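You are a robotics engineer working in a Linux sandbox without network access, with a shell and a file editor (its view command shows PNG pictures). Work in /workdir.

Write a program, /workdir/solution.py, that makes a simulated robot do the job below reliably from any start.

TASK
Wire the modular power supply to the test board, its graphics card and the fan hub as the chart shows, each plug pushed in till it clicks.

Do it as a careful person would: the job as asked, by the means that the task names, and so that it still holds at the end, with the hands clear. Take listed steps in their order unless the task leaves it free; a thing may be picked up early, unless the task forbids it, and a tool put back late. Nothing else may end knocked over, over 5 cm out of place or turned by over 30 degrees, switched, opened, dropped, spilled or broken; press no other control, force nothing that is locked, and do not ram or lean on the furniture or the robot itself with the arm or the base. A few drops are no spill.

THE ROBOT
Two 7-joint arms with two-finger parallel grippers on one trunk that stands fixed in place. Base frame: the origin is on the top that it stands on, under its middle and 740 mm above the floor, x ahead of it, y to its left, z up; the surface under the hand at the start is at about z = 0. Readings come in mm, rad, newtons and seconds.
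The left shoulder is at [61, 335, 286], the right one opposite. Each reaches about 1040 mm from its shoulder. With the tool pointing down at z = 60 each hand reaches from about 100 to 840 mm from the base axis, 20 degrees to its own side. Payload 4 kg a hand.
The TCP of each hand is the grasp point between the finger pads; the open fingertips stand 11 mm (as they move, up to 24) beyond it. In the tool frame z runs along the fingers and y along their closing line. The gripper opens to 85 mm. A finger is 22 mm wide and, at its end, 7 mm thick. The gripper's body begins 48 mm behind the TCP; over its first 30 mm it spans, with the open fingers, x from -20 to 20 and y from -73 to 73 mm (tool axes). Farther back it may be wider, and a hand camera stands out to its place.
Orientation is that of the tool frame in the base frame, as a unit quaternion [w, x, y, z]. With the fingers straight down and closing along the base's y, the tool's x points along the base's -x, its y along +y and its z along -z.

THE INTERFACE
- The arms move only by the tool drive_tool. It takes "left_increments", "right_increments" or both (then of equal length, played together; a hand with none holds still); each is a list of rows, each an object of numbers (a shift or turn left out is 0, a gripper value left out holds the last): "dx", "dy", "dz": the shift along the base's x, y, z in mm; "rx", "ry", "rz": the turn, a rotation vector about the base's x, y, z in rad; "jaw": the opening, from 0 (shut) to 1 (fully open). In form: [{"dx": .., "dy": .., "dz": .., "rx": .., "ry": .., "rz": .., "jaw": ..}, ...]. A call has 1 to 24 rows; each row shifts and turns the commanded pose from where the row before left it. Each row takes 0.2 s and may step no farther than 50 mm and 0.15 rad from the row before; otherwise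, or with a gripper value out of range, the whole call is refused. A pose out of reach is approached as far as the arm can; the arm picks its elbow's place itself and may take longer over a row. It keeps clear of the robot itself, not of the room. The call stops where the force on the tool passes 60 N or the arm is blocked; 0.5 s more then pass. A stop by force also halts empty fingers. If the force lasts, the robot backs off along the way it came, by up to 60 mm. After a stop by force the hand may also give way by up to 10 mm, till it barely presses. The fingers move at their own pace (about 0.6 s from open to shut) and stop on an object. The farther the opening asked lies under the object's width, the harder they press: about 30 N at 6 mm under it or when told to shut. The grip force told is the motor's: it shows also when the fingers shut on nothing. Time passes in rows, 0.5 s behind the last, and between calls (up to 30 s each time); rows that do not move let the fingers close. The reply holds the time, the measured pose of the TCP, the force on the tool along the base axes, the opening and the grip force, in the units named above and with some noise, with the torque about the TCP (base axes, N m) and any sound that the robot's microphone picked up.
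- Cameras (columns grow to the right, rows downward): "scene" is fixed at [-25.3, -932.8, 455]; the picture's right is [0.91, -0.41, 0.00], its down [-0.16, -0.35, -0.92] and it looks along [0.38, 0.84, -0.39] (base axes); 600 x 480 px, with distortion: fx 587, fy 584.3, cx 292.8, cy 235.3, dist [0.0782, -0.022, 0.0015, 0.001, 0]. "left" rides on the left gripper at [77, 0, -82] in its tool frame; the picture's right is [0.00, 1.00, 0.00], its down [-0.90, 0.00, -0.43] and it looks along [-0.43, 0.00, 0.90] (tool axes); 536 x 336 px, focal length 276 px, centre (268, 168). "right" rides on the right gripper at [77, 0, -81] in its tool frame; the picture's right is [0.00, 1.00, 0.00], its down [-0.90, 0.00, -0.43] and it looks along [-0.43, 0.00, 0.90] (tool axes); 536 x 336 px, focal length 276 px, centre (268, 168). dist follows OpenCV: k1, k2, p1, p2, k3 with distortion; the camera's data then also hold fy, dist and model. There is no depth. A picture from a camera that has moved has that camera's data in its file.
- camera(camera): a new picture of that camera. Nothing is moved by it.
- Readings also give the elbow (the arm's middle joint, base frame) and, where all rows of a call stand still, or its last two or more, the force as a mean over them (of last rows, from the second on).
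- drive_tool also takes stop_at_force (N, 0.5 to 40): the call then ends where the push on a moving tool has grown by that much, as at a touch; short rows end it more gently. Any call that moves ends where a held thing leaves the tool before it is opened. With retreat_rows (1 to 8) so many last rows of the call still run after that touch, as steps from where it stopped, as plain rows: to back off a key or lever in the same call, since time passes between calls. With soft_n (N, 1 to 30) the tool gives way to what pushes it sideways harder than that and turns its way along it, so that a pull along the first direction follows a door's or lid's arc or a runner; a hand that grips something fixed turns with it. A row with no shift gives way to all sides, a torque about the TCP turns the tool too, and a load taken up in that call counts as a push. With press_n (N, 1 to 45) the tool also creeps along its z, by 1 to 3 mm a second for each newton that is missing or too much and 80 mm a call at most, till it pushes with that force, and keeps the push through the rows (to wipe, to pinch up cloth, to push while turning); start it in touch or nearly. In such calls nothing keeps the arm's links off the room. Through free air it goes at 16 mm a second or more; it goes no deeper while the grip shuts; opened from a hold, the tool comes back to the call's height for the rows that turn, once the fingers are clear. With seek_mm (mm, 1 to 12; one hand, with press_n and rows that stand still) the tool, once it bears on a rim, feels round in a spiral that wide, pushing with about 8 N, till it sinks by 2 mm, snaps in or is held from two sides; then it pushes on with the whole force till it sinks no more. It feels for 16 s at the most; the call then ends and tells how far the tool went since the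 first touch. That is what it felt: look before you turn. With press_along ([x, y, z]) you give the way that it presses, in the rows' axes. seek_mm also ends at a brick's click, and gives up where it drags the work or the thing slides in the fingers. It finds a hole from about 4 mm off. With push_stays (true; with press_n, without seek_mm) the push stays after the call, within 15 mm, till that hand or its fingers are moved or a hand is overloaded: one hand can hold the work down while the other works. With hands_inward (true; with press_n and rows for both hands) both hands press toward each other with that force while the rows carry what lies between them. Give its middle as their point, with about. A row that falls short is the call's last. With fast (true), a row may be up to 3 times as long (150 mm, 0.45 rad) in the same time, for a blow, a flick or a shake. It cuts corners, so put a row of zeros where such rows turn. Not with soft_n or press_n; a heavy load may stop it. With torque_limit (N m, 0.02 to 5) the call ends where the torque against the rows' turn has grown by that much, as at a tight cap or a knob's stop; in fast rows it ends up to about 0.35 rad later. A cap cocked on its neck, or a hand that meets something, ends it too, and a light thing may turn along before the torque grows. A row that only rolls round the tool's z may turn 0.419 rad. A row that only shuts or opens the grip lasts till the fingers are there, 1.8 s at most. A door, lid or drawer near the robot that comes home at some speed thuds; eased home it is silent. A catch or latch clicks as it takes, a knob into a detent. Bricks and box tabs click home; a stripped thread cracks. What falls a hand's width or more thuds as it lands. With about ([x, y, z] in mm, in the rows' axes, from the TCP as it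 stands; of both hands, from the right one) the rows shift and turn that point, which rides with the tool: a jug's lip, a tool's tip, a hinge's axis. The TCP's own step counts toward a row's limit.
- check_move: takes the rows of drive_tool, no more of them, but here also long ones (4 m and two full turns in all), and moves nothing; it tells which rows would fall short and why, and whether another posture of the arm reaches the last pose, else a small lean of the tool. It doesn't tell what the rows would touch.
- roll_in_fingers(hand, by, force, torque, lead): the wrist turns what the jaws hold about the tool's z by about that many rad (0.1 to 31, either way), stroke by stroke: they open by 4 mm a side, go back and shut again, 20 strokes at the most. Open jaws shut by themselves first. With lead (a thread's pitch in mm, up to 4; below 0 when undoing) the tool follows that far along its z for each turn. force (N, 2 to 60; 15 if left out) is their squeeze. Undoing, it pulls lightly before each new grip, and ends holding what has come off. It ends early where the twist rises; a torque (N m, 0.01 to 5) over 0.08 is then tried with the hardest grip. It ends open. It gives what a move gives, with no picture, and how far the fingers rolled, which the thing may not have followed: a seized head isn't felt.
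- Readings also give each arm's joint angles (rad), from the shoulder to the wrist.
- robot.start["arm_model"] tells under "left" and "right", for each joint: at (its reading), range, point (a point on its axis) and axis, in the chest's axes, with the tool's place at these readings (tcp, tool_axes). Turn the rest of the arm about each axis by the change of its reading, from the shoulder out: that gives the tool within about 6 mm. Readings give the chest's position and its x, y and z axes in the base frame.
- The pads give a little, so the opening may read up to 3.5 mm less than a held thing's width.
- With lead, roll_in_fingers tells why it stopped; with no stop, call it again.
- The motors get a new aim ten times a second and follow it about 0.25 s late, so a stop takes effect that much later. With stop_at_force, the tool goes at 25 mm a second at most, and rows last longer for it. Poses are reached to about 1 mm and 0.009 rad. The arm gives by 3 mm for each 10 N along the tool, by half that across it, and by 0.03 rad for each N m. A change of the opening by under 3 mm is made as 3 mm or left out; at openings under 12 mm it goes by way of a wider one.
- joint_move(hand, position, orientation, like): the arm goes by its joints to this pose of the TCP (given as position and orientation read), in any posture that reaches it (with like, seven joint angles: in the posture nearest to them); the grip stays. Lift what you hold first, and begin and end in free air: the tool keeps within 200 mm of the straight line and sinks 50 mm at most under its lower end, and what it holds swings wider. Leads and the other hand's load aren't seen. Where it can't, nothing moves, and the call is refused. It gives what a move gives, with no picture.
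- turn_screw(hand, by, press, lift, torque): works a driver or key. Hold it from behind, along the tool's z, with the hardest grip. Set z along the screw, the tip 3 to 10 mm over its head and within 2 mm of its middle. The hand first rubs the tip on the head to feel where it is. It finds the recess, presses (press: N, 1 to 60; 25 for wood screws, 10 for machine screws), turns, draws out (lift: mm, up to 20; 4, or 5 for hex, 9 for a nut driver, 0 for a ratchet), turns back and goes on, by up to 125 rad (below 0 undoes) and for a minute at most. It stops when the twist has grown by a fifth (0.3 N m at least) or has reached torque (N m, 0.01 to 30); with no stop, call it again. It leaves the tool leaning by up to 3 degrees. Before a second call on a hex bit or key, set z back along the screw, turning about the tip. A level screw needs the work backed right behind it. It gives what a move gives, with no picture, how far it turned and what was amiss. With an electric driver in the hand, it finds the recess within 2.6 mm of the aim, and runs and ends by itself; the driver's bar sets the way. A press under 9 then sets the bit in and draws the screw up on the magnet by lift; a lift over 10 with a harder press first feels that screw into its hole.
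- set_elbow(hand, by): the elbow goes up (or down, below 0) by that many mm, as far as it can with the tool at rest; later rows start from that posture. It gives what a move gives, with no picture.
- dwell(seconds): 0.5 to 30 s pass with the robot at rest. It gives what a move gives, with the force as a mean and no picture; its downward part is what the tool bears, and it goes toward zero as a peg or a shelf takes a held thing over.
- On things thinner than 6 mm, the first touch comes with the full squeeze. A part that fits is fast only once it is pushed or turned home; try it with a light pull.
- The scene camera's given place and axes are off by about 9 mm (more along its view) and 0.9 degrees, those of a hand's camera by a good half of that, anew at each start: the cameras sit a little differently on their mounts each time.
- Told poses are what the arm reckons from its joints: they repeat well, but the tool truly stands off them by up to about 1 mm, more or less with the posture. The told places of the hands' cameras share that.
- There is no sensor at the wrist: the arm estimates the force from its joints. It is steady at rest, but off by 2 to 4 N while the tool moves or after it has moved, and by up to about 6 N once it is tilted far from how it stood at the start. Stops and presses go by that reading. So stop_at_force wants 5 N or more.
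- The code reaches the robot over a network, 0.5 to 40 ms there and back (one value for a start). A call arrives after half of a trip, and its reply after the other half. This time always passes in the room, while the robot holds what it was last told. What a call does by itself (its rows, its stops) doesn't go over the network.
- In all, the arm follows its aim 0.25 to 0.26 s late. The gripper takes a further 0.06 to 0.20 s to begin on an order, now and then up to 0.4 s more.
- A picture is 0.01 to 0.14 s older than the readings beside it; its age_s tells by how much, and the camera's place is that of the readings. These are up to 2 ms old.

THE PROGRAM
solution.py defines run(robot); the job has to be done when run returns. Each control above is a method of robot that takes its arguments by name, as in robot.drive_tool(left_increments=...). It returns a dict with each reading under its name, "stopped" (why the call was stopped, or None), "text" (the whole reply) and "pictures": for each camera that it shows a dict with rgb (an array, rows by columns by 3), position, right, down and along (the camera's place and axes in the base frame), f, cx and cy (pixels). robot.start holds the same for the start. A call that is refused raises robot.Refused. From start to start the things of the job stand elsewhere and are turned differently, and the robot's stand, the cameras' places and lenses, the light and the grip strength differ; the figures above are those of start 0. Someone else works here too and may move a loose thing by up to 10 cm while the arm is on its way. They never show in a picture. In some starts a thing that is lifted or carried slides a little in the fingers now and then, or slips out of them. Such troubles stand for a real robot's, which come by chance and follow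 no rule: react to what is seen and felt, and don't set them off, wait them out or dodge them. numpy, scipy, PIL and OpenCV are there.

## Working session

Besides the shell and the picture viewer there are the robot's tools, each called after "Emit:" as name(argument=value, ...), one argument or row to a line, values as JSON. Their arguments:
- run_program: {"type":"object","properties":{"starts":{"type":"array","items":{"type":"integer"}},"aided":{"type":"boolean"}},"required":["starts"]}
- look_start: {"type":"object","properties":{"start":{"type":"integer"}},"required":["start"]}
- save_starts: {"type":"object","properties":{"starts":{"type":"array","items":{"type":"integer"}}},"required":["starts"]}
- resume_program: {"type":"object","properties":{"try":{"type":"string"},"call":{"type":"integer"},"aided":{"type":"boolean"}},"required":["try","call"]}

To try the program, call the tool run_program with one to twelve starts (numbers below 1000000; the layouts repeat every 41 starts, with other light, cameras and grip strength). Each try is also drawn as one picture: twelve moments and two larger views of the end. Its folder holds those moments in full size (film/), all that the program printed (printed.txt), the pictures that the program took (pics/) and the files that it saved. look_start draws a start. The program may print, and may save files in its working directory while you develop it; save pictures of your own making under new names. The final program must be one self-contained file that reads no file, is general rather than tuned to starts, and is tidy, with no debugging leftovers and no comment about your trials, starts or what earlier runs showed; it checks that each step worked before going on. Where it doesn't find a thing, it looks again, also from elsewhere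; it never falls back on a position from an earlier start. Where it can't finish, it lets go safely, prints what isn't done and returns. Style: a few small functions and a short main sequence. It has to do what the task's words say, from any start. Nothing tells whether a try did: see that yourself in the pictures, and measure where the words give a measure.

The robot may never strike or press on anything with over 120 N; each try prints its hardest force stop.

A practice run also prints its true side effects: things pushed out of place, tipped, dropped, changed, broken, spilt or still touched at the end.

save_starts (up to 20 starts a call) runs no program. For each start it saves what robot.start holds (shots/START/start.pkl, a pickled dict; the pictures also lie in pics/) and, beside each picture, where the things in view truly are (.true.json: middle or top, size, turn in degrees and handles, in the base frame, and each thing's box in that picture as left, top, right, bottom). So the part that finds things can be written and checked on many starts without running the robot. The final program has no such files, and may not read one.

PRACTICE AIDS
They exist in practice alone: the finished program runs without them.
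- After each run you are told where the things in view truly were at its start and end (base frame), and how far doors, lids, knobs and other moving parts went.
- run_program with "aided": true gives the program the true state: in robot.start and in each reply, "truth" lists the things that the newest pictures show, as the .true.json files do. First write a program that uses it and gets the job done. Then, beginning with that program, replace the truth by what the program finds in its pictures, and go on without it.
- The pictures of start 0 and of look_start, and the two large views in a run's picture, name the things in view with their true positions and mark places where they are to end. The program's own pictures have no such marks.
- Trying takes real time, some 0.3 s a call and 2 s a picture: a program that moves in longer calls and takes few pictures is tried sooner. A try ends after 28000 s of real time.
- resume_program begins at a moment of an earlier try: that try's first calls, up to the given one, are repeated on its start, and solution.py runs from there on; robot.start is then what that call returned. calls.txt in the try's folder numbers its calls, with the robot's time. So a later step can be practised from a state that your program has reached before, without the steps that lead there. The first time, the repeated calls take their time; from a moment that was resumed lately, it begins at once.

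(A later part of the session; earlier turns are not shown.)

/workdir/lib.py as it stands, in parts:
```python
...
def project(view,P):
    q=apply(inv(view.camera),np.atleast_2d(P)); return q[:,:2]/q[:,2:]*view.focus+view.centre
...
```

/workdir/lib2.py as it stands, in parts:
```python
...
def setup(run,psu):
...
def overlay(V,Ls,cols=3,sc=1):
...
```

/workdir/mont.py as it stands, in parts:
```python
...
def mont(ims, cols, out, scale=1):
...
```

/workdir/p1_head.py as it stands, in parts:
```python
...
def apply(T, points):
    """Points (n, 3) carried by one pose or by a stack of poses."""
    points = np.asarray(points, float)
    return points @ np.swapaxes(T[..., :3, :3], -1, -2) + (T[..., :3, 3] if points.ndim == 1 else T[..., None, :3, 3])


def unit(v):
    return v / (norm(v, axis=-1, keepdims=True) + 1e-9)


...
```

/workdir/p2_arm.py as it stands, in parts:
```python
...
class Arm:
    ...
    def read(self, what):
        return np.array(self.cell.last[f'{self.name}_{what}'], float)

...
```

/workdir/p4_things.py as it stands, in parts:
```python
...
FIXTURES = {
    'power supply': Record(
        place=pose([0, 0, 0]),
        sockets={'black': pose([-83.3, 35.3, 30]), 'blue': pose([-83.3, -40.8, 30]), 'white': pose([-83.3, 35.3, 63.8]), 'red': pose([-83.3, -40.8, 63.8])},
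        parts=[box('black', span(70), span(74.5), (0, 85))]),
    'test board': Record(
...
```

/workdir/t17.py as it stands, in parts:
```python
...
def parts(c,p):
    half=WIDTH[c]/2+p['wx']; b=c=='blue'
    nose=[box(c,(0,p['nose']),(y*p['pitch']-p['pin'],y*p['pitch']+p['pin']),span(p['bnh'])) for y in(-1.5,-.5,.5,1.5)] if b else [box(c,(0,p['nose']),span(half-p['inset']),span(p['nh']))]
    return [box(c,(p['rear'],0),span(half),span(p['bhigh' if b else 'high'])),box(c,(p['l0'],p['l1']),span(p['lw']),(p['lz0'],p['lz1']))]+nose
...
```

```bash
cd /workdir && cat p8_act.py
```

```text
# ---------------------------------------------------------------- handling plugs

WIRING = (('black', 'power supply'), ('black', 'test board'), ('blue', 'power supply'), ('blue', 'fan hub'),
          ('white', 'test board'), ('white', 'power supply'), ('red', 'test board'), ('red', 'power supply'))
ATTEMPTS = 12
SQUARE, ASKEW = np.array([[2.5, 0.7, 2.5, 1, 8, 1], [2.5, 1, 2.5, 8, 8, 8]])
HOPS = [(0, 0), (0, 1.8), (0, -1.8), (0, 3.6), (0, -3.6)] + [(y, z) for z in (0, 1.8, -1.8) for y in (2, -2)] + [(0, 5.4), (0, -5.4)]


def depth(job, P):
    """How far a plug's nose reaches past the socket's rim."""
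    return (inv(job.socket) @ P)[0, 3] + 9.5


def close_on(arm, grip, plug, held):
    """Shuts the jaws on a plug or its lead. They bring it to the pose `held`, unless they catch it by its edges."""
    extra = arm.jaws(grip.width - 12) - grip.width
    if not -4 - 3 * (grip.kind == 'flat') < extra < 4.5:
        arm.jaws(grip.width + 2 * PLAY)
        raise Trouble('the jaws missed the plug')
    doubt = ASKEW if extra > 0.9 else SQUARE
    arm.grip = Record(pose=inv(plug if doubt is ASKEW else held) @ arm.tool, width=arm.width, kind=grip.kind, doubt=doubt)


def release(arm):
    arm.jaws(arm.grip.width + 2 * PLAY)
    arm.grip = None


def check_hold(arm):
    if arm.width < max(arm.grip.width - 4.5, 1):
        raise Trouble('the plug slipped out of the fingers')


def gauge(job, arm, views, wider=1):
    """Corrects the grip by how the plug is seen to sit in the fingers."""
    check_hold(arm)
    arm.grip.pose = inv(refit(job.colour, views, arm.plug, wider * arm.grip.doubt)) @ arm.tool


def slip_in(arm, grip, held):
    """Comes at a lying plug from before its nose, parting the leads beside it with the fingers. Tells whether the hand got there."""
    rear = apply(grip.pose, [(x, 0, tip(grip.width) - z) for x in span(11) for z in (0, 16)])[:, 0].min()
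    before = held @ ahead(14 - rear)
    if grip.kind == 'lead' or abs(held[2, 0]) > 0.3 or grip_costs(arm.cell, [grip], before, -1)[0] >= BLOCKED:
        return False
    tool = before @ grip.pose @ back(tip(0) - tip(grip.width) + 0.5)
    arm.shift(poised(held @ grip.pose, 25))
    arm.jaws(2)
    arm.shift(poised(tool, 22))
    if not arm.ease(tool):
        return False
    arm.jaws(grip.width + 2 * PLAY)
    return arm.ease(held @ grip.pose)


def unplug(job, arm):
    """Draws the plug straight out of its socket, if the jaws hold it squarely."""
    if arm.width > WIDTH[job.colour] + 2.5 or arm.shift(pose(-26 * job.socket[:3, 0]) @ arm.tool, 2, 40)['stopped']:
        release(arm)
        raise Trouble('the plug could not be drawn out')
    check_hold(arm)
    arm.cell.sounds[-1] = ''  # This plug was meant to come out.


def hoist(job, arm):
    """Lifts the whole lead over to the free table."""
    top, aside = plan_lift(job, arm)
    if arm.shift(top, force=12)['stopped']:
        raise Trouble('the lead is caught')
    arm.follow(aside)
    job.hinge = arm.plug[:3, 3]


def confirm(job, choice):
    """How far off its expected place the chosen plug is seen to lie, from just above it."""
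    seen = refit(job.colour, views := [choice.arm.see()], choice.plug, [0.8, 0.8, 0.4, 2, 2, 2])
    if np.dot(quality(PLUGS[job.colour], views, seen), [4, 1]) < -0.05:
        raise Trouble('the plug is no longer there')
    return pose(change(choice.plug, seen)[0])


def pick(job, choice):
    """Takes the chosen plug off the table or out of the socket. Returns the arm that holds it."""
    if choice is None:
        job.vain_searches += 1
        raise Trouble('no loose plug was found that a hand can get at')
    arm, grip, job.near, job.hinge = choice.arm, choice.grip, choice.plug[:3, 3], apply(choice.plug, [-100, 0, 0])
    print(' pick', choice.use, arm.name, grip.kind, grip.lean, round(grip.pose[0, 3]), six(choice.plug), round(choice.total))  # dbg
    job.tried.append((grip.kind, choice.held @ grip.pose))
    arm.other.retire()
    arm.jaws(grip.width + 2 * PLAY)
    arm.reach(poised(choice.held @ grip.pose, 60), choice.postures[0])
    arm.shift(poised(choice.held @ grip.pose, 25))
    far = choice.holds is lead_holds
    plug, held = (pose() if far else confirm(job, choice)) @ np.array([choice.plug, choice.held])
    arm.shift(poised(held @ grip.pose, 15))
    if not (arm.ease(held @ grip.pose) or slip_in(arm, grip, held)):
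        raise Trouble('something is in the way of the fingers')
    close_on(arm, grip, plug, held)
    if far:
        hoist(job, arm)
    elif at_socket(job, plug):
        unplug(job, arm)
    else:
        arm.shift(raised(arm.tool, 50 if grip.kind == 'lead' else 25), 10)
    check_hold(arm)
    return arm


def hand_over(job, giver):
    """Passes the plug to the other hand and returns that arm."""
    taker, plan = giver.other, plan_handover(job, giver, giver.grip, giver.plug, giver.joints, 150)
    if plan.cost >= BLOCKED:
        raise Trouble('the plug must be taken anew')
    print(' handover', round(plan.cost), six(plan.place))  # dbg
    giver.follow(*route(giver.cell, giver.plug, plan.place) @ giver.grip.pose)
    check_hold(giver)
    taker.jaws(WIDTH[job.colour] + 3 * PLAY)
    taker.reach(standoff(plan.tool), plan.posture)
    for gap in (25, 12):
        gauge(job, giver, [giver.see(), taker.see()])
        take, P = choose_take(job, giver), giver.plug
        taker.shift(P @ take.pose @ back(gap))
    print('  take', take.lean, take.pose[:3, 0].round(1), round(take.front), hands_apart(giver.grip, [take]).round(1))  # dbg
    away = P @ ahead(12) @ giver.grip.pose @ back(20)
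    if not taker.ease(P @ take.pose):
        raise Trouble('something is in the way of the fingers')
    close_on(taker, take, P, P)
    release(giver)
    giver.shift(away)
    giver.withdraw(max(P[2, 3] + 100, OVER_LEADS))
    giver.snag = away
    giver.retire()
    check_hold(taker)
    return taker


def bring(job, arm):
    """Carries the held plug before its socket."""
    _, *way, last = approach(arm.cell, arm.plug, job.socket) @ arm.grip.pose
    arm.follow(*way, then=[last])


def line_up(job, arm, helped):
    """Measures how the held plug stands to the socket; if `helped` or in doubt, also from the side with the other hand's camera."""
    socket, views, expected = job.socket, [arm.see()], arm.plug
    side = socket[:3, 1] * np.sign(socket[:3, 1] @ (arm.other.shoulder - socket[:3, 3]))
    if helped:
        with suppress(Trouble):
            views.append(arm.other.look(apply(socket, [(-38, 0, 0), (-26, 0, 0), (-10, 0, 0), (-1, 0, 0)]), 185, side + 0.2 * socket[:3, 2] + [0, 0, 0.35]))
    sockets = [locate_socket(job, arm, view) for view in views]
    job.socket = sockets[0]
    print('  sockets', *[six(inv(arm.cell.socket(job)) @ T)[:3] for T in sockets])  # dbg
    views = [view.among(arm.cell.known(), job.socket @ inv(T)) for view, T in zip(views, sockets)]
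    gauge(job, arm, views, 1 + helped / 2)
    note('ready', job.colour, arm.plug)  # dbg
    surprise = norm(apply(arm.plug, CORNERS[job.colour]) - apply(expected, CORNERS[job.colour]), axis=1).max()
    if not helped and (surprise > 3.2 or np.dot(quality(PLUGS[job.colour], views, arm.plug), [1, 0.3]) < 0.19):
        print('  doubt', round(surprise, 1))  # dbg
        arm.grip.pose = inv(expected) @ arm.tool
        line_up(job, arm, True)
    elif grip_costs(arm.cell, [arm.grip], job.socket @ ahead(-3), -5)[0] >= BLOCKED:
        raise Trouble('the plug has turned in the fingers')


def unload(arm, idle):
    """Gives way until the hand bears no more than `idle`."""
    for _ in range(8):
        if norm(arm.force - idle) < 4:
            break
        arm.jog(0.4 * (arm.force - idle), 1)


def clicked(job, arm):
    return arm.cell.heard('snap', job.since) > 0


def press(job, arm, forces, travel=8, **options):
    """Pushes towards the socket with one force after the other, until the click is heard or the hand has gone too far."""
    start = arm.tool
    for force in forces:
        if not clicked(job, arm) and norm(change(start, arm.tool)[0]) < travel:
            arm.drive([{}] * 7, press_n=force, press_along=job.socket[:3, 0].tolist(), **options)


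def aim(job, arm, deep, y=0, z=0):
    """The tool's pose that puts the plug's nose so deep into the socket, at an offset across it."""
    return job.socket @ pose([deep - 9.5, y, z]) @ arm.grip.pose


def back_off(job, arm, deep):
    """Draws the plug straight back till its nose is less deep than that. The arm first gives up the push that is in it."""
    for _ in range(3):
        if depth(job, arm.plug) > deep:
            arm.shift(pose((deep - 7 - depth(job, arm.plug)) * job.socket[:3, 0]) @ arm.tool)


def feel_rim(job, arm, y):
    """The depth at which the plug meets the socket's rim, at an offset across it."""
    back_off(job, arm, -7)
    arm.shift(aim(job, arm, -9, y))
    arm.shift(aim(job, arm, 8, y), 1.5, 6)
    press(job, arm, [12])
    print(' rim', round(depth(job, arm.plug), 1))  # dbg
    return depth(job, arm.plug)


def enter(job, arm):
    """Feels for the socket's mouth at small offsets. Returns the tool's pose from which the plug's nose went in, or None."""
    rim = feel_rim(job, arm, 4.2)
    if abs(rim) > 2.8 and not clicked(job, arm):
        rim = min(rim, feel_rim(job, arm, -4.2), key=abs)
    for y, z in HOPS * int(abs(rim) < 8):
        check_hold(arm)
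        if clicked(job, arm):
            break
        back_off(job, arm, rim - 1.5)
        for _ in range(2):
            arm.shift(aim(job, arm, rim - 2.5, y, z))
        entry = arm.tool
        press(job, arm, [12])
        print(' hop', y, z, round(depth(job, arm.plug) - rim, 1), (inv(job.socket) @ arm.plug)[1:3, 3].round(1))  # dbg
        if 1.3 < depth(job, arm.plug) - rim < 7.5:
            press(job, arm, [20], soft_n=3)
            if depth(job, arm.plug) - rim > 3.3:
                return entry
    return arm.tool if clicked(job, arm) else None


def push_home(job, arm, entry):
    """Pushes harder. Where that tilts the plug, so that the hand drifts from where it entered, the plug is steered straight again."""
    axis, _, across = job.socket[:3, :3].T
    deep, drift = depth(job, arm.plug), lambda: change(entry, arm.tool)[0] @ across
    press(job, arm, [26], soft_n=3)
    tilt = np.sign(drift()) * (abs(drift()) > 2)
    for force in (26, 26, 26, 31) if tilt else [31]:
        if clicked(job, arm) or depth(job, arm.plug) > deep + 6:
            break
        if tilt * drift() > 0:
            print(' steer', round(drift(), 1))  # dbg
            arm.jog(-3 * tilt * across, 6, press_n=5, press_along=axis.tolist())
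        press(job, arm, [force])


def is_caught(job, arm):
    """Whether the plug's nose sticks in the socket, so that the hand cannot follow a nudge to either side."""
    check_hold(arm)
    places = []
    for nudge_by in (4, -8, 4):
        arm.jog(nudge_by * job.socket[:3, 1], 3)
        places.append(arm.tool[:3, 3] @ job.socket[:3, 1])
    print(' caught', round(np.ptp(places), 1))  # dbg
    return np.ptp(places) < 4.2


def push_from_behind(job, arm):
    """Pushes a plug that sticks in its socket home, with the corners of the fingers against the middle of its back."""
    held, wide, rear = inv(job.socket) @ arm.tool, arm.grip.width, np.clip(depth(job, arm.plug), 3, 6) - 22.7
    width, lean = max(wide - 16, WIRE[job.colour] + 2), np.degrees(np.arctan2(held[0, 2], -held[2, 2]))
    tool = leaning(np.clip((lean + 90) % 360 - 90, 10, 170)) @ (HALF_TURN if held[1, 1] > 0 else pose())
    tool = pose([0, 0, 2 * np.sign(tool[2, 2])]) @ tool @ pose([-11 * np.sign(tool[0, 0]), 0, -tip(width)])
    release(arm)
    arm.shift(job.socket @ ahead(rear - 8) @ tool)
    arm.jaws(width)
    idle = arm.force
    arm.shift(job.socket @ ahead(rear - 5) @ tool)
    arm.shift(job.socket @ ahead(-11) @ tool, 1.5, 6)
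    d = [(inv(job.socket) @ arm.tool @ inv(tool))[0, 3] + 22.7]  # dbg
    press(job, arm, (20, 27, 33, 39, 45, 45), 14, soft_n=3)
    print(' wedge', np.round(d + [(inv(job.socket) @ arm.tool @ inv(tool))[0, 3] + 22.7], 1), arm.cell.heard('snap', job.since))  # dbg
    unload(arm, idle)
    arm.jaws(wide + 2 * PLAY)


def insert(job, arm):
    """Finds the socket's mouth with the held plug and pushes the plug in till it clicks."""
    job.since = len(arm.cell.sounds)
    for tries in range(3):
        line_up(job, arm, helped=tries > 0)
        idle = arm.force
        if (entry := enter(job, arm)) is not None:
            push_home(job, arm, entry)
            print(' depth', round(depth(job, arm.plug), 1), clicked(job, arm))  # dbg
            unload(arm, idle)
            likely_in = job.socket[2, 0] > -0.5 and norm(change(entry, aim(job, arm, 0))[0] @ job.socket[:3, 1:3]) < 3
            if clicked(job, arm) or (likely_in or tries == 2) and is_caught(job, arm):
                break
        back_off(job, arm, -13)
        arm.shift(aim(job, arm, -20))
    else:
        raise Trouble('the plug did not find the socket')
    if clicked(job, arm):
        release(arm)
    else:
        press(job, arm, [15])
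        unload(arm, idle)
        arm.other.retire()
        push_from_behind(job, arm)
    if not clicked(job, arm):
        raise Trouble('the plug did not click')


def lay_down(job, arm):
    """Sets the held plug down on a free place or, if there is no way to one, on whatever is under it."""
    for _ in range(3):
        job.near = arm.plug[:3, 3]
        check_hold(arm)
        with suppress(Trouble):
            if at_socket(job, arm.plug):
                back_off(job, arm, -13)
            *way, last = plan_lay_down(job, arm)
            arm.follow(*way)
            break
    else:
        last = raised(arm.tool, 12 - arm.plug[2, 3])
    job.near = arm.plug[:3, 3]
    job.laid.append(job.near)
    print(' laid', six(last @ inv(arm.grip.pose)))  # dbg
    arm.shift(last, 3, 8)


def free_hands(cell, job):
    """Lays down what the hands still hold and brings the arms to their waiting places, the idle one first."""
    for arm in 2 * sorted(cell.arms, key=lambda arm: (arm.grip is not None, -cell.clearance(arm.tool[:3, 3]))):
        if arm.grip:
            with suppress(Trouble):
                lay_down(job, arm)
        for attempt in range(3):
            with suppress(Trouble):
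                if arm.grip:
                    release(arm)
                if attempt or arm.room(apply(arm.tool, arm.fingers)).min() < 45 or arm.width < 10:
                    arm.jaws(max(arm.width, 25))
                    arm.withdraw()
                arm.retire()
                break


def prepare(cell, job):
    """Looks at the job's socket and works out the grips that suit it."""
    job.views = measure_fixture(cell, job)
    job.socket = cell.socket(job)
    job.anchor = next((T for (_, colour), (T, _) in cell.seated.items() if colour == job.colour), None)
    job.takes, job.arms = socket_grips(cell, job), cell.arms


def connect(cell, job):
    """One attempt to put a plug of the job's lead into the job's socket."""
    prepare(cell, job)
    stuck, job.since = plug_in_socket(job, job.views) if job.since else None, 0
    if job.anchor is not None and job.attempts == 1:
        job.near = (job.home + job.anchor[:3, 3]) / 2 * [1, 1, 0]
    arm = pick(job, reconsider(cell, job, choose_loose(cell, job)) if stuck is None else plan_pick(cell, job, [stuck], job.views))
    if plan_direct(job, arm, arm.grip, arm.plug, arm.joints) >= BLOCKED:
        arm = hand_over(job, arm)
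    bring(job, arm)
    insert(job, arm)
    cell.seated[job.fixture, job.colour] = cell.socket(job), plug_parts(job.colour)
    print(f'ok {job.colour[:3]}-{job.fixture[0]}')  # dbg


def lift_clear(cell, job):
    """Unplugs the job's plug and lifts its whole lead over to the free table, to bring the other plug within reach."""
    seat = cell.seated.pop((job.fixture, job.colour))
    try:
        prepare(cell, job)
        views, arm = job.views, cell.take_turn(job.home)
        job.views, job.arms = [arm.look(job.home, 370, UP)], [arm]
        pick(job, plan_pick(cell, job, [job.socket], views))
    except Trouble:
        cell.seated[job.fixture, job.colour] = seat
        raise
    hoist(job, arm)


def has_come_out(cell, job):
    """Whether two looks agree that the job's plug is not home in its socket."""
    with suppress(Trouble):
        for _ in range(2):
            print(' CHECK', job.colour, job.fixture)  # dbg
            views = measure_fixture(cell, job, 1.1)
            job.socket = cell.socket(job)
            if (P := plug_in_socket(job, views)) is not None and depth(job, P) > 7.4:
                return False
        return True


def check_seats(cell, jobs, count):
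    """Looks at the jobs' plugs in turn, till so many are found that have come out of their sockets."""
    for job in jobs:
        if count > 0 and (seat := cell.seated.pop((job.fixture, job.colour), None)):
            if has_come_out(cell, job):
                print(f'the {job.colour} plug came out of the {job.fixture}')
                count, job.near = count - 1, job.socket[:3, 3]
            else:
                cell.seated[job.fixture, job.colour] = seat


def attempt(cell, step, job, jobs):
    """Tries a step, clears the hands, and looks for any plug that was heard coming out meanwhile."""
    since, job.attempts = len(cell.sounds), job.attempts + 1
    print(' JOB', job.colour, job.fixture, job.attempts - 1, step.__name__)  # dbg
    try:
        step(cell, job)
    except Trouble as trouble:
        print(f'{job.colour} plug, {job.fixture}: {trouble}')
    free_hands(cell, job)
    nearest = sorted(jobs, key=lambda other: (other.colour != job.colour, other is not job, other.fixture != job.fixture))
    check_seats(cell, nearest, cell.heard('pop', since))


def work_on(cell, job, jobs):
    """Tries a job once. A lead that is wired is looked over; one whose loose end keeps failing is laid out anew."""
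    mate = next(other for other in jobs if other.colour == job.colour and other is not job)
    attempt(cell, connect, job, jobs)
    job.failures += not cell.done(job)
    if cell.done(job) and cell.done(mate) and not job.checked:
        job.checked = True
        check_seats(cell, [job, mate], 2)
        free_hands(cell, job)
    elif cell.done(mate) and not cell.done(job) and job.failures + 2 * job.vain_searches >= 6 and max(job.attempts, mate.attempts) < ATTEMPTS - 2:
        attempt(cell, lift_clear, mate, jobs)
        if not cell.done(mate):
            job.failures, job.vain_searches, job.near = 0, 0, mate.near


def run(robot):
    cell, jobs = Cell(robot), []
    for colour, fixture in WIRING:
        home = np.array([330., 300 if colour in ('white', 'red') else -300, 0])
        jobs.append(Record(colour=colour, fixture=fixture, home=home, near=home, tried=[], laid=[], attempts=0, failures=0, vain_searches=0, since=0, checked=False))
    try:
        survey(cell)
        while due := [job for job in jobs if not cell.done(job) and job.attempts < ATTEMPTS]:
            work_on(cell, max(due, key=lambda job: job.since), jobs)
    except Trouble as trouble:
        print(trouble)
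    for job in jobs:
        if not cell.done(job):
            print(f'Not done: the {job.colour} plug is not in the {job.fixture}.')
```

```bash
cd /workdir && cat p4_things.py p3_vision.py; cat t112.py; cat lib2.py
```

```text
# ---------------------------------------------------------------- the things of the job

WIDTH = {'black': 52.4, 'blue': 22.6, 'white': 18.8, 'red': 14.6}
LEAD = {'black': 335, 'blue': 335, 'white': 430, 'red': 430}
WIRE = {'black': 12, 'blue': 6, 'white': 8, 'red': 7}
STRANDS = {'black': ('red', 'yellow'), 'blue': ('blue',), 'white': ('yellow',), 'red': ('red',)}
NOSE = {'black': 3.9, 'blue': 2.2, 'white': 3.9, 'red': 3.9}


def span(half):
    return -half, half


def pads(width):
    return [box('any', span(11), side * (width / 2 + np.array(layer)), (tip(width) - 37.2, tip(width)))
            for side in (-1, 1) for layer in ((0.15, 1.6), (1.6, 6.75))]


def hand_parts(width):
    links = [box('any', span(x), (side * width / 2, side * (width / 2 + y)), (-60, tip(width) - z))
             for side in (-1, 1) for x, y, z in ((8, 15, 8), (14, 24, 37))]
    return pads(width) + links + [box('any', span(14), span(73), (-80, -32)), box('any', span(40), span(45), (-300, -75))]


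def plug_parts(colour):
    half = WIDTH[colour] / 2
    pins = [y + np.array(span(1.7)) for y in (-7.7, -2.6, 2.6, 7.7)] if colour == 'blue' else [span(half - 1.35)]
    return [box(colour, (-13.2, 0), span(half), span(5)), box(colour, (-13.6, 7), span(2.9), (7.4, 8.6)), box('wire', (-34, -13.2), span(2), span(2)),
            *[box(colour, (0, 9.8), y, span(NOSE[colour] - 0.15)) for y in pins]]


def socket_parts(colour):
    half, high = WIDTH[colour] / 2 + 0.5, NOSE[colour] + 1.8
    return [box(colour, (0, 13), span(half), span(high)), box('any', (-0.05, 0), span(half - 1.5), span(high - 1.5)),
            box('yellow', (1.5, 4.1), span(3.1), (high, high + 1.4))]


def carried(T, parts):
    """Boxes moved by a pose that turns by right angles only."""
    return [box(part.colour, *apply(T, [part.low, part.high]).T) for part in parts]


def upright(x, y, z, lug):
    return pose([x, y, z], turn('ZY', lug, 90))


# Each fixture with its place on the bench, as seen from the power supply; its largest parts come first.
FIXTURES = {
    'power supply': Record(
        place=pose([0, 0, 0]),
        sockets={'black': pose([-83.3, 35.3, 30]), 'blue': pose([-83.3, -40.8, 30]), 'white': pose([-83.3, 35.3, 63.8]), 'red': pose([-83.3, -40.8, 63.8])},
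        parts=[box('black', span(70), span(74.5), (0, 85))]),
    'test board': Record(
        place=pose([-151, 215.5, 0]),
        sockets={'black': upright(36, -76.3, 32.5, -90), 'white': upright(101, 44.5, 32.5, 0), 'red': upright(-59.5, -60.6, 116.5, 180)},
        parts=[box('white', span(127.5), span(101.6), (0, 8)), box('black', span(114), span(88), (8, 19.5)), box('black', (-70, -53), (-80.5, 60), (26, 103.4)),
               box('any', (-34, 98), (-45.4, -41.6), (19.5, 51.5)), box('black', (-5, 65), (-28, 42), (19.5, 58.6)), box('any', (-53, -51), (-80.5, 95), (19.5, 104.6)),
               box('any', (-72, -52), (95, 96.5), (19.5, 105)), box('any', (-20, 60), (68, 96), (19.5, 50)), box('white', (85, 100), (72, 92), (19.5, 46))]),
    'fan hub': Record(
        place=pose([-241, 0, 0]),
        sockets={'blue': upright(6, 0, 26, 0)},
        parts=[box('black', span(21.2), span(35.2), (0, 12)), box('green', span(19), span(33), (12, 13)), box('white', span(11.5), span(57.5), (0, 2))]
        + [box('white', (-15.3, -10.9), (y - 5, y + 5), (13, 18.6)) for y in (-24, -8, 8, 24)]),
}
BENCH = [part for fixture in FIXTURES.values() for part in carried(fixture.place, fixture.parts[:3])]
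for fixture in FIXTURES.values():
    fixture.parts += [part for colour, T in fixture.sockets.items() for part in carried(T, socket_parts(colour))]
BLACK_LOOP = [box('any', (-172, -142), (35, 70), (30, 60)), box('any', (-170, -138), (70, 180), (42, 90)), box('any', (-156, -108), (130, 180), (60, 124))]
WALLS = [box('any', (230, 400), span(2000), (0, 2000)), box('any', span(2000), (730, 900), (0, 2000))]
CHART, CHART_LEAN = [box('any', (0, 100), span(235), (0, 305))], pose(axes=turn('y', 29))
CHART_FOOT = [box('white', (0, 14), span(210), (0, 0.5)), box('mat', (-14, 0), span(210), (0, 0.4))]
UNSEEN = [box('any', (120, 800), span(800), (0, 125)), box('any', (400, 800), (-150, 800), (0, 270)), box('any', (590, 800), span(800), (0, 2000)),
          box('any', span(800), (480, 800), (0, 2000))]


# ---------------------------------------------------------------- seeing

# Log ratios red/green and blue/green and log brightness, each against the mat: means, then spreads.
COLOURS = {'black': ([0.3, -0.1, -1.1], [0.13, 0.08, 0.35]), 'blue': ([-0.08, 0.43, -0.8], [0.16, 0.12, 0.4]),
           'white': ([0.3, -0.16, 0.0], [0.09, 0.06, 0.33]), 'red': ([1.35, -0.1, -1.1], [0.3, 0.13, 0.45]),
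           'yellow': ([0.55, -0.8, -0.2], [0.15, 0.25, 0.45]), 'green': ([-0.05, -0.5, -0.4], [0.15, 0.13, 0.35]),
           'mat': ([0, 0, -0.2], [0.05, 0.04, 0.4]), 'wire': None, 'any': ([0, 0, 0], [9, 9, 9])}


def box(colour, x, y, z):
    return Record(colour=colour, low=np.array([min(x), min(y), min(z)], float), high=np.array([max(x), max(y), max(z)], float))


def ray_hits(origin, ways, part):
    """How many times its own length each ray goes till it enters a box; infinite where it misses."""
    ways = 1 / (ways + np.float32(1e-9))
    a, b = (part.low - origin).astype('f') * ways, (part.high - origin).astype('f') * ways
    near, far = np.minimum(a, b), np.maximum(a, b)
    near, far = np.maximum(np.maximum(near[..., 0], near[..., 1]), near[..., 2]), np.minimum(np.minimum(far[..., 0], far[..., 1]), far[..., 2])
    return np.where((near < far) & (near > 0), near, np.inf)


class Shape:
    """A thing made of boxes, sampled along the rims of its faces and all over them, as far as `reach` from its origin."""

    def __init__(self, parts, step, reach=np.inf):
        self.parts, self.colours = parts, sorted({part.colour for part in parts})
        rows = []
        for part, (k, i, j), side in itertools.product(parts, ((0, 1, 2), (1, 2, 0), (2, 0, 1)), (0, 1)):
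            size, e = part.high - part.low, np.eye(3)
            corner, normal = part.low + side * size * e[k], (2 * side - 1) * e[k]
            spread = lambda axis, gap: (np.arange(n := int(np.ceil(size[axis] / gap))) + 0.5)[:, None] / n * size * e[axis]
            tail = lambda along, area: [*along, *normal, area, self.colours.index(part.colour)]
            for a, b in ((i, j), (j, i)):
                line = spread(a, step)
                rows += [[*(corner + p + end * size * e[b]), *tail(size * e[a] / len(line), 0)] for p in line for end in (0, 1)]
            if part.colour != 'any':
                grid = (spread(i, 1.3 * step)[:, None] + spread(j, 1.3 * step)).reshape(-1, 3)
                rows += [[*(corner + p), *tail([0, 0, 0], size[i] * size[j] / len(grid))] for p in grid]
        rows = np.array(rows, 'f')
        rows = rows[norm(rows[:, :3], axis=1) < reach]
        rows = rows[np.all([box_gap(rows[:, :3] + 0.1 * rows[:, 6:9], part.low, part.high) > -0.01 for part in parts], 0)]
        self.points, self.along, self.normals, self.areas, self.layers = rows[:, :3], rows[:, 3:6], rows[:, 6:9], rows[:, 9], rows[:, 10]
        self.middle = self.points.mean(0)

    def facing(self, eyes):
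        """How squarely each sample is seen from each eye; zero where it is turned away or hidden."""
        ways = (self.points - eyes[:, None]).astype('f')
        clear = np.all([ray_hits(eyes[:, None], ways, part) > 0.999 for part in self.parts], 0)
        return np.maximum(-(unit(ways) * self.normals).sum(-1), 0) * clear


class View:
    """A picture, ready for shapes to be held against it. `known` lists the poses and boxes of what else is in it."""

    def __init__(self, picture, camera, tint, known=()):
        self.picture, self.camera, self.tint, self.maps = picture, camera, tint, (None,)
        self.focus, self.centre = picture['f'], (picture['cx'], picture['cy'])
        image = cv2.GaussianBlur(picture['rgb'].astype('f'), (0, 0), 0.7)
        self.tones = tones(image) - np.r_[tint, 0].astype('f')
        mat = norm(self.tones[..., :2], axis=-1) < 0.1
        self.tones[..., 2] -= np.median(self.tones[..., 2][mat]) if mat.mean() > 0.04 else np.percentile(self.tones[..., 2], 75)
        dx, dy = cv2.Scharr(image, -1, 1, 0) / 32, cv2.Scharr(image, -1, 0, 1) / 32
        edges = np.dstack([(dy * dy - dx * dx).mean(2), -2 * (dx * dy).mean(2)])
        self.edges = edges / (cv2.dilate(norm(edges, axis=2), np.ones((5, 5))) + (1 + 0.015 * image.mean(2)) ** 2)[..., None]
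        v, u = np.mgrid[0.5:mat.shape[0]:2, 0.5:mat.shape[1]:2]
        rays = np.dstack([(u - self.centre[0]) / self.focus, (v - self.centre[1]) / self.focus, np.ones_like(u)]) @ camera[:3, :3].T
        depth, behind = np.full(u.shape, 1e4, 'f'), np.full(u.shape, -1, np.int8)
        for T, parts in known:
            eye, ways = apply(inv(T), camera[:3, 3]), (rays @ T[:3, :3]).astype('f')
            for part in parts:
                hits = ray_hits(eye, ways, part)
                behind[hits < depth] = list(COLOURS).index(part.colour)
                depth = np.minimum(depth, hits)
        self.depth, self.behind = (grid.repeat(2, 0).repeat(2, 1) for grid in (depth, behind))

    def among(self, known, correction=pose()):
        return View(self.picture, correction @ self.camera, self.tint, known)

    def likeness(self, colour):
        mean, spread = np.array(COLOURS[colour], 'f')
        return np.tanh(2 - (self.tones - mean) ** 2 @ spread ** -2 / 3)

    def evidence(self, colour):
        """From -1 to 1, how much each pixel speaks for a new thing of that colour. A known thing that may look so explains it away."""
        if colour == 'wire':
            return -self.likeness('mat') * (self.behind < 0)
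        if isinstance(colour, tuple):
            return np.max([self.likeness(strand) for strand in colour], 0)
        explained = np.isin(self.behind, [list(COLOURS).index(name) for name in (colour, 'any')])
        return np.minimum(self.likeness(colour), 1 - explained).astype('f')

    def glance(self, colour, points, blur):
        """The evidence for a colour around points, and which of them are in sight."""
        x, y, z = apply(inv(self.camera), points).T
        u, v = (np.round(k / np.maximum(z, 1) * self.focus + centre).astype(int) for k, centre in zip((x, y), self.centre))
        inside = (u >= 0) & (u < self.depth.shape[1]) & (v >= 0) & (v < self.depth.shape[0]) & (z > 1)
        seen = self.layers([colour], round(blur * self.focus / np.median(z[inside]) if inside.any() else 0, 1))[v * inside, u * inside]
        return seen[:, 2], inside & (z < seen[:, 3] + 3)

    def layers(self, colours, blur):
        """Blurred maps of edges, colour and depth, one under the other for the colours."""
        if self.maps[0] != (colours, blur):
            soft = lambda image: cv2.GaussianBlur(image, (0, 0), blur) if blur else image
            edges = soft(self.edges) * np.float32(np.hypot(1, blur))
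            self.maps = (colours, blur), np.vstack([np.dstack([edges, soft(self.evidence(colour)), self.depth]) for colour in colours])
        return self.maps[1]

    def score(self, shape, poses, blur):
        """How well the shape matches at groups of near poses (groups, n, 4, 4): by edges, by colour, and the most these could be."""
        local = (inv(self.camera) @ poses).astype('f')
        facing = shape.facing(inv(local[:, 0])[:, :3, 3])
        used = facing.any(0) | (np.arange(len(shape.areas)) == 0)
        facing, areas, layers = facing[:, None, used], shape.areas[used], shape.layers[used]
        x, y, z = np.moveaxis(local[..., :3, :3] @ shape.points[used].T + local[..., :3, 3:], 2, 0)
        tx, ty, tz = np.moveaxis(local[..., :3, :3] @ shape.along[used].T, 2, 0)
        far = np.median(z)
        z = np.maximum(z, 1)
        x, y = x / z, y / z
        tx, ty = tx - x * tz, ty - y * tz
        u, v = x * self.focus + self.centre[0], y * self.focus + self.centre[1]
        height, width = self.depth.shape
        pixels = round(2 * blur * self.focus / max(far, 60)) / 2
        maps = self.layers(shape.colours, pixels)
        seen = cv2.remap(maps, u.reshape(-1, len(areas)), (v + layers * height).reshape(-1, len(areas)), cv2.INTER_LINEAR).reshape(*u.shape, 4)
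        shown = (u > 0) & (u < width - 1) & (v > 0) & (v < height - 1) & (z < seen[..., 3] + 3)
        length = np.sqrt(tx * tx + ty * ty) + np.float32(1e-6)
        rims, faces = shown * np.minimum(5 * facing, 1), shown * facing * areas
        return np.stack([(rims * (seen[..., 0] * (tx * tx - ty * ty) + seen[..., 1] * 2 * tx * ty) / length).sum(-1), (faces * seen[..., 2]).sum(-1),
                         (rims * length).sum(-1), faces.sum(-1)])


def told(picture):
    return pose(picture['position'], np.stack([picture[k] for k in ('right', 'down', 'along')], 1))


def tones(image):
    red, green, blue = np.moveaxis(np.log(image + np.float32(6)), -1, 0)
    return np.dstack([red - green, blue - green, green])


def mat_tint(rgb):
    """The commonest colour in a picture of the mat."""
    ratios = tones(cv2.blur(rgb.astype('f'), (5, 5)))[..., :2].reshape(-1, 2)[::7]
    ratios = ratios[ratios[:, 1] - ratios[:, 0] > np.median(ratios[:, 1] - ratios[:, 0])]
    return np.median(ratios, 0)


def nudge(steps, pivot):
    """Poses that shift by steps[..., :3] and turn by steps[..., 3:] degrees about a pivot."""
    axes = Rot.from_rotvec(steps[..., 3:].reshape(-1, 3), degrees=True).as_matrix().reshape(*steps.shape[:-1], 3, 3)
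    return pose(steps[..., :3] + pivot - axes @ pivot, axes)


def fit(shape, views, seeds, spread, blurs, penalty=lambda poses: 0, most=16, keep=1):
    """Climbs from seed poses to those where the shape matches best, by ever smaller random steps, one round for each blur."""
    seeds, spread = np.reshape(seeds, (-1, 4, 4)), np.array(spread, float)

    def worth(poses, blur, weights=(1, 0.15, 0, 0)):
        return np.tensordot(weights, sum(view.score(shape, poses, blur) for view in views), 1) - penalty(poses)
    counts = np.geomspace(min(len(seeds), most), min(keep, len(seeds)), len(blurs)).round().astype(int)
    for blur, count in zip(blurs, counts):
        if count < len(seeds):
            seeds = seeds[np.argsort(-worth(seeds[:, None], blur)[:, 0])[:count]]
        steps = random.normal(size=(count, int(np.clip(400 / count, 12, 60)), 6)) * spread * (blur + 0.15)
        steps = np.concatenate([0 * steps[:, :1], steps, -steps], 1)
        ranks = np.argsort(np.argsort(-worth(seeds[:, None] @ nudge(steps, shape.middle), blur)))
        weights = 0.6 ** (ranks * 25 / steps.shape[1])
        seeds = seeds @ nudge((weights[..., None] * steps).sum(1) / weights.sum(1)[:, None], shape.middle)
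    worths = worth(seeds[:, None], 0, (1, 0.3, -0.2, 0))[:, 0]  # In the end, edges that are due but missing count against a pose.
    return seeds[np.argsort(-worths)], np.sort(worths)[::-1]


def fading(first, rounds):
    return np.geomspace(first + 0.1, 0.1, rounds) - 0.1


def straying(expected, spread, views=()):
    """A penalty on poses for lying off an expected one, whose doubt is `spread` (mm and degrees along its axes).

    A single view tells little of distance, so a shift along its line of sight counts much more."""
    sight = 5 / max(spread[:3]) * unit(apply(inv(expected), views[0].camera[:3, 3])) if len(views) == 1 else np.zeros(3)

    def penalty(poses):
        off = inv(expected) @ poses
        spin = Rot.from_matrix(off[..., :3, :3].reshape(-1, 3, 3)).as_rotvec(degrees=True).reshape(*off.shape[:-2], 3)
        return ((np.concatenate([off[..., :3, 3], spin], -1) / spread) ** 2).sum(-1) + (off[..., :3, 3] @ sight) ** 2
    return penalty
exec(open('/workdir/lib2.py').read())
cell,view=setup('055_start421',(512,-142.5))
for ns in ([1914,1919,1924,1929],[2020,2025,2030,2035],[2077,2082,2087,2092]):
    V=[view(n) for n in ns]
    sp=spots(cell,'red',V[:2],(280,130,4),(420,260,50),3)[0]; P=fit_plug('red',V[:2],sp)[1]; print(six(P))
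    Ls=[trace(cell,'red',V[:2],P),trace(cell,'red',V,P)]
    for l in Ls: print(l.round().astype(int).tolist())
    print(np.array([np.where(*v.glance(STRANDS['red'],Ls[1],2)[::-1],np.nan) for v in V]).round(1))
    pickle.dump(P,open(f'P{ns[0]}.pkl','wb'))
overlay(V+[view(2098),view(2073)],Ls)
exec(open('/workdir/lib.py').read())
import json,re,os
from PIL import Image
_s=snap('054_start330',0); L0={}
for _n in range(6):
    _s=snap('054_start330',_n); L0[_s['cam']]=inv(tool_of(_s))@told(_s['pic'])
def pic(run,n):
    f=glob.glob(f'/workdir/runs/{run}/pics/{n:03d}_[lr]*.png')[0]; d=json.load(open(f[:-3]+'json')); d['rgb']=np.array(Image.open(f).convert('RGB')); return d,('left' if 'left' in f else 'right')
def setup(run,psu):
    cf=f'/workdir/runs/{run}/cal.pkl'
    if not os.path.exists(cf):
        ns=sorted({int(re.search(r'pics/(\d+)_',f).group(1)) for f in glob.glob(f'runs/{run}/pics/*.png')})[1:7]; cal={}
        for cam in ('left','right'):
            ps=[p for p,c in map(lambda n:pic(run,n),ns) if c==cam]; tint=np.median([mat_tint(p['rgb']) for p in ps],0)
            seeds=nudge(random.normal(size=(3000,6))*[6,6,9,0,0,0],np.zeros(3))
            F,_=fit(Shape(pads(85.3),2),[View(p,L0[cam],tint) for p in ps],seeds,[1,1,1,.2,.2,.2],fading(2.5,40),straying(pose(),[6,6,6,.4,.4,.4]),most=40)
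            cal[cam]=(inv(L0[cam])@inv(F[0])@L0[cam],tint)
        pickle.dump(cal,open(cf,'wb'))
    cal=pickle.load(open(cf,'rb')); bench=pose([psu[0],psu[1],0])
    cell=Cell.__new__(Cell); cell.things={n:(bench@f.place,f.parts) for n,f in FIXTURES.items()}; cell.seated={}; cell.keep_out=[]
    def view(n,w=21):
        p,cam=pic(run,n); return View(p,told(p)@cal[cam][0],cal[cam][1],[*cell.things.values(),*cell.seated.values(),(told(p)@inv(L0[cam]),hand_parts(w))])
    return cell,view
def overlay(V,Ls,cols=3,sc=1):
    ims=[]
    for v in V:
        im=(255*(v.picture['rgb']/255.)**0.75).astype(np.uint8).copy()
        for l,c in zip(Ls,((0,255,0),(255,255,0),(0,255,255),(255,0,255))):
            for p in project(v,l): cv2.circle(im,tuple(int(k) for k in np.clip(p,-1e4,1e4)),2,c,-1)
        ims.append(cv2.resize(im,None,fx=sc,fy=sc,interpolation=cv2.INTER_AREA))
    mont(ims,cols,'v/a.png')
```

```bash
cd /workdir && cat runs/055_start421/printed.txt | head -50; cat runs/055_start423/printed.txt | head -40; cat > t113.py <<'E'
exec(open('/workdir/lib2.py').read())
cell,view=setup('055_start421',(512,-142.5))
V=[view(n) for n in [2077,2082,2087,2092]]
overlay(V,[],2,1.5)
E
python3 t113.py
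```

```text
red plug, power supply: the plug slipped out of the fingers
red plug, power supply: no loose plug was found that a hand can get at
red plug, power supply: something is in the way of the fingers
red plug, power supply: no loose plug was found that a hand can get at
red plug, test board: something is in the way of the fingers
red plug, power supply: the plug is no longer there
red plug, test board: the jaws missed the plug
red plug, test board: the jaws missed the plug
red plug, power supply: the jaws missed the plug
red plug, power supply: the jaws missed the plug
red plug, power supply: the jaws missed the plug
red plug, power supply: the jaws missed the plug
red plug, power supply: the jaws missed the plug
red plug, power supply: the jaws missed the plug
red plug, power supply: the jaws missed the plug
Not done: the red plug is not in the power supply.
black plug, test board: the plug must be taken anew
black plug, test board: the plug must be taken anew
black plug, test board: the plug must be taken anew
black plug, test board: the plug must be taken anew
black plug, test board: the plug must be taken anew
black plug, test board: something is in the way of the fingers
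black plug, test board: the plug did not click
black plug, test board: the plug must be taken anew
black plug, test board: no loose plug was found that a hand can get at
black plug, test board: the jaws missed the plug
black plug, test board: no loose plug was found that a hand can get at
black plug, test board: the jaws missed the plug
Not done: the black plug is not in the test board.
```

View /workdir/v/a.png

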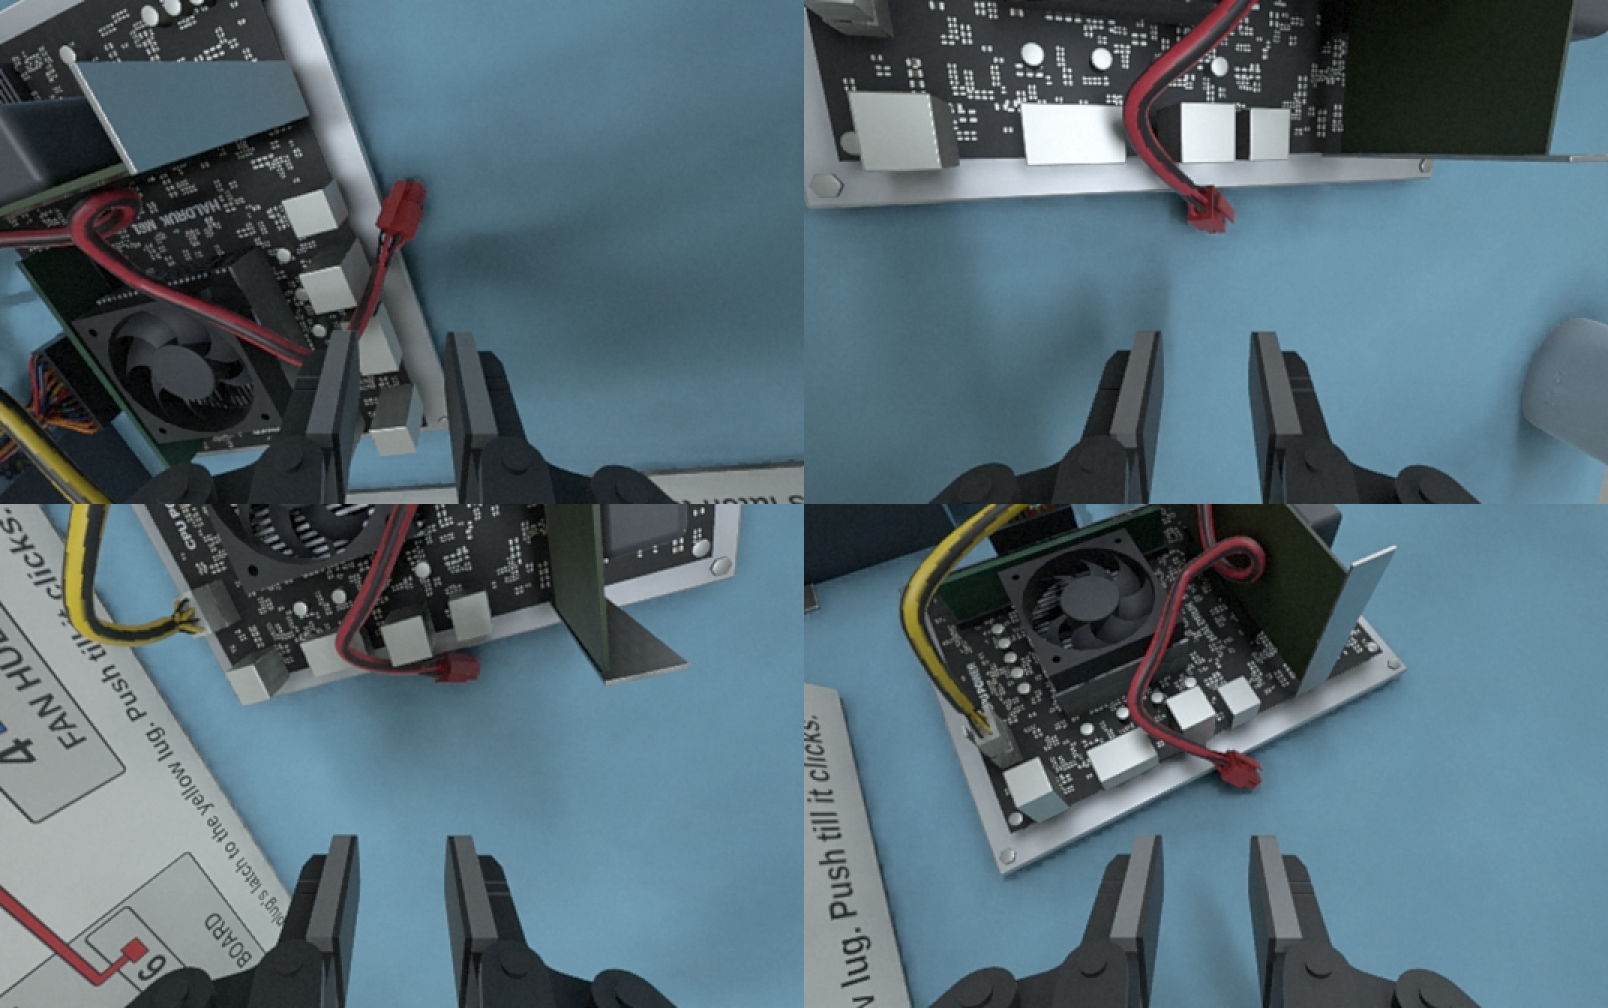

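```bash
cd /workdir && cat > t114.py <<'E'
exec(open('/workdir/lib2.py').read())
cell,view=setup('055_start421',(512,-142.5))
V=[view(n) for n in [2077,2082,2087,2092]]
T=cell.things['test board'][0]
def tri(obs):
    A=np.zeros((3,3));b=np.zeros(3)
    for k,(x,y) in obs.items():
        v=V[k]; x=(x-804*(k%2))/1.5; y=(y-504*(k//2))/1.5
        d=unit(v.camera[:3,:3]@np.array([(x-v.centre[0])/v.focus,(y-v.centre[1])/v.focus,1])); M=np.eye(3)-np.outer(d,d); A+=M; b+=M@v.camera[:3,3]
    return apply(inv(T),np.linalg.solve(A,b)).round(1)
# top corners: view1 (top right), view2 (bottom left), view3 (bottom right)
print('small port', tri({1:(1250,107),2:(449,600),3:(1218,688)}), tri({1:(1288,160),2:(492,637),3:(1261,703)}))
print('mid port', tri({1:(1182,104),2:(381,624),3:(1166,700)}), tri({1:(1235,162),2:(432,655),3:(1216,722)}))
print('long port', tri({1:(1021,104),3:(1084,748)}), tri({1:(1027,164),2:(310,677),3:(1100,778)}))
print('corner', tri({1:(850,91),2:(226,672),3:(1001,771)}), tri({1:(943,171),2:(268,699),3:(1052,792)}))
ims=[]
for v in V:
    im=(255*(v.picture['rgb']/255.)**0.75).astype(np.uint8).copy(); im=cv2.resize(im,None,fx=1.5,fy=1.5)
    for part in FIXTURES['test board'].parts[:9]:
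        c=np.array(list(itertools.product(*zip(part.low,part.high)))); p=project(v,apply(T,c))*1.5
        for i,j in itertools.combinations(range(8),2):
            if (c[i]!=c[j]).sum()==1: cv2.line(im,tuple(int(k) for k in p[i]),tuple(int(k) for k in p[j]),(0,255,0),1)
    ims.append(im)
mont(ims,2,'v/a.png')
E
python3 t114.py
```

```text
small port [-9.6 71.9 34.8] [-23.8  90.8  37.6]
mid port [19.3 71.9 45.7] [ 2.  90.8 43.2]
long port [63.5 72.9 38. ] [63.8 88.9 36.1]
corner [98.3 71.9 48.1] [83.3 90.1 48. ]
```

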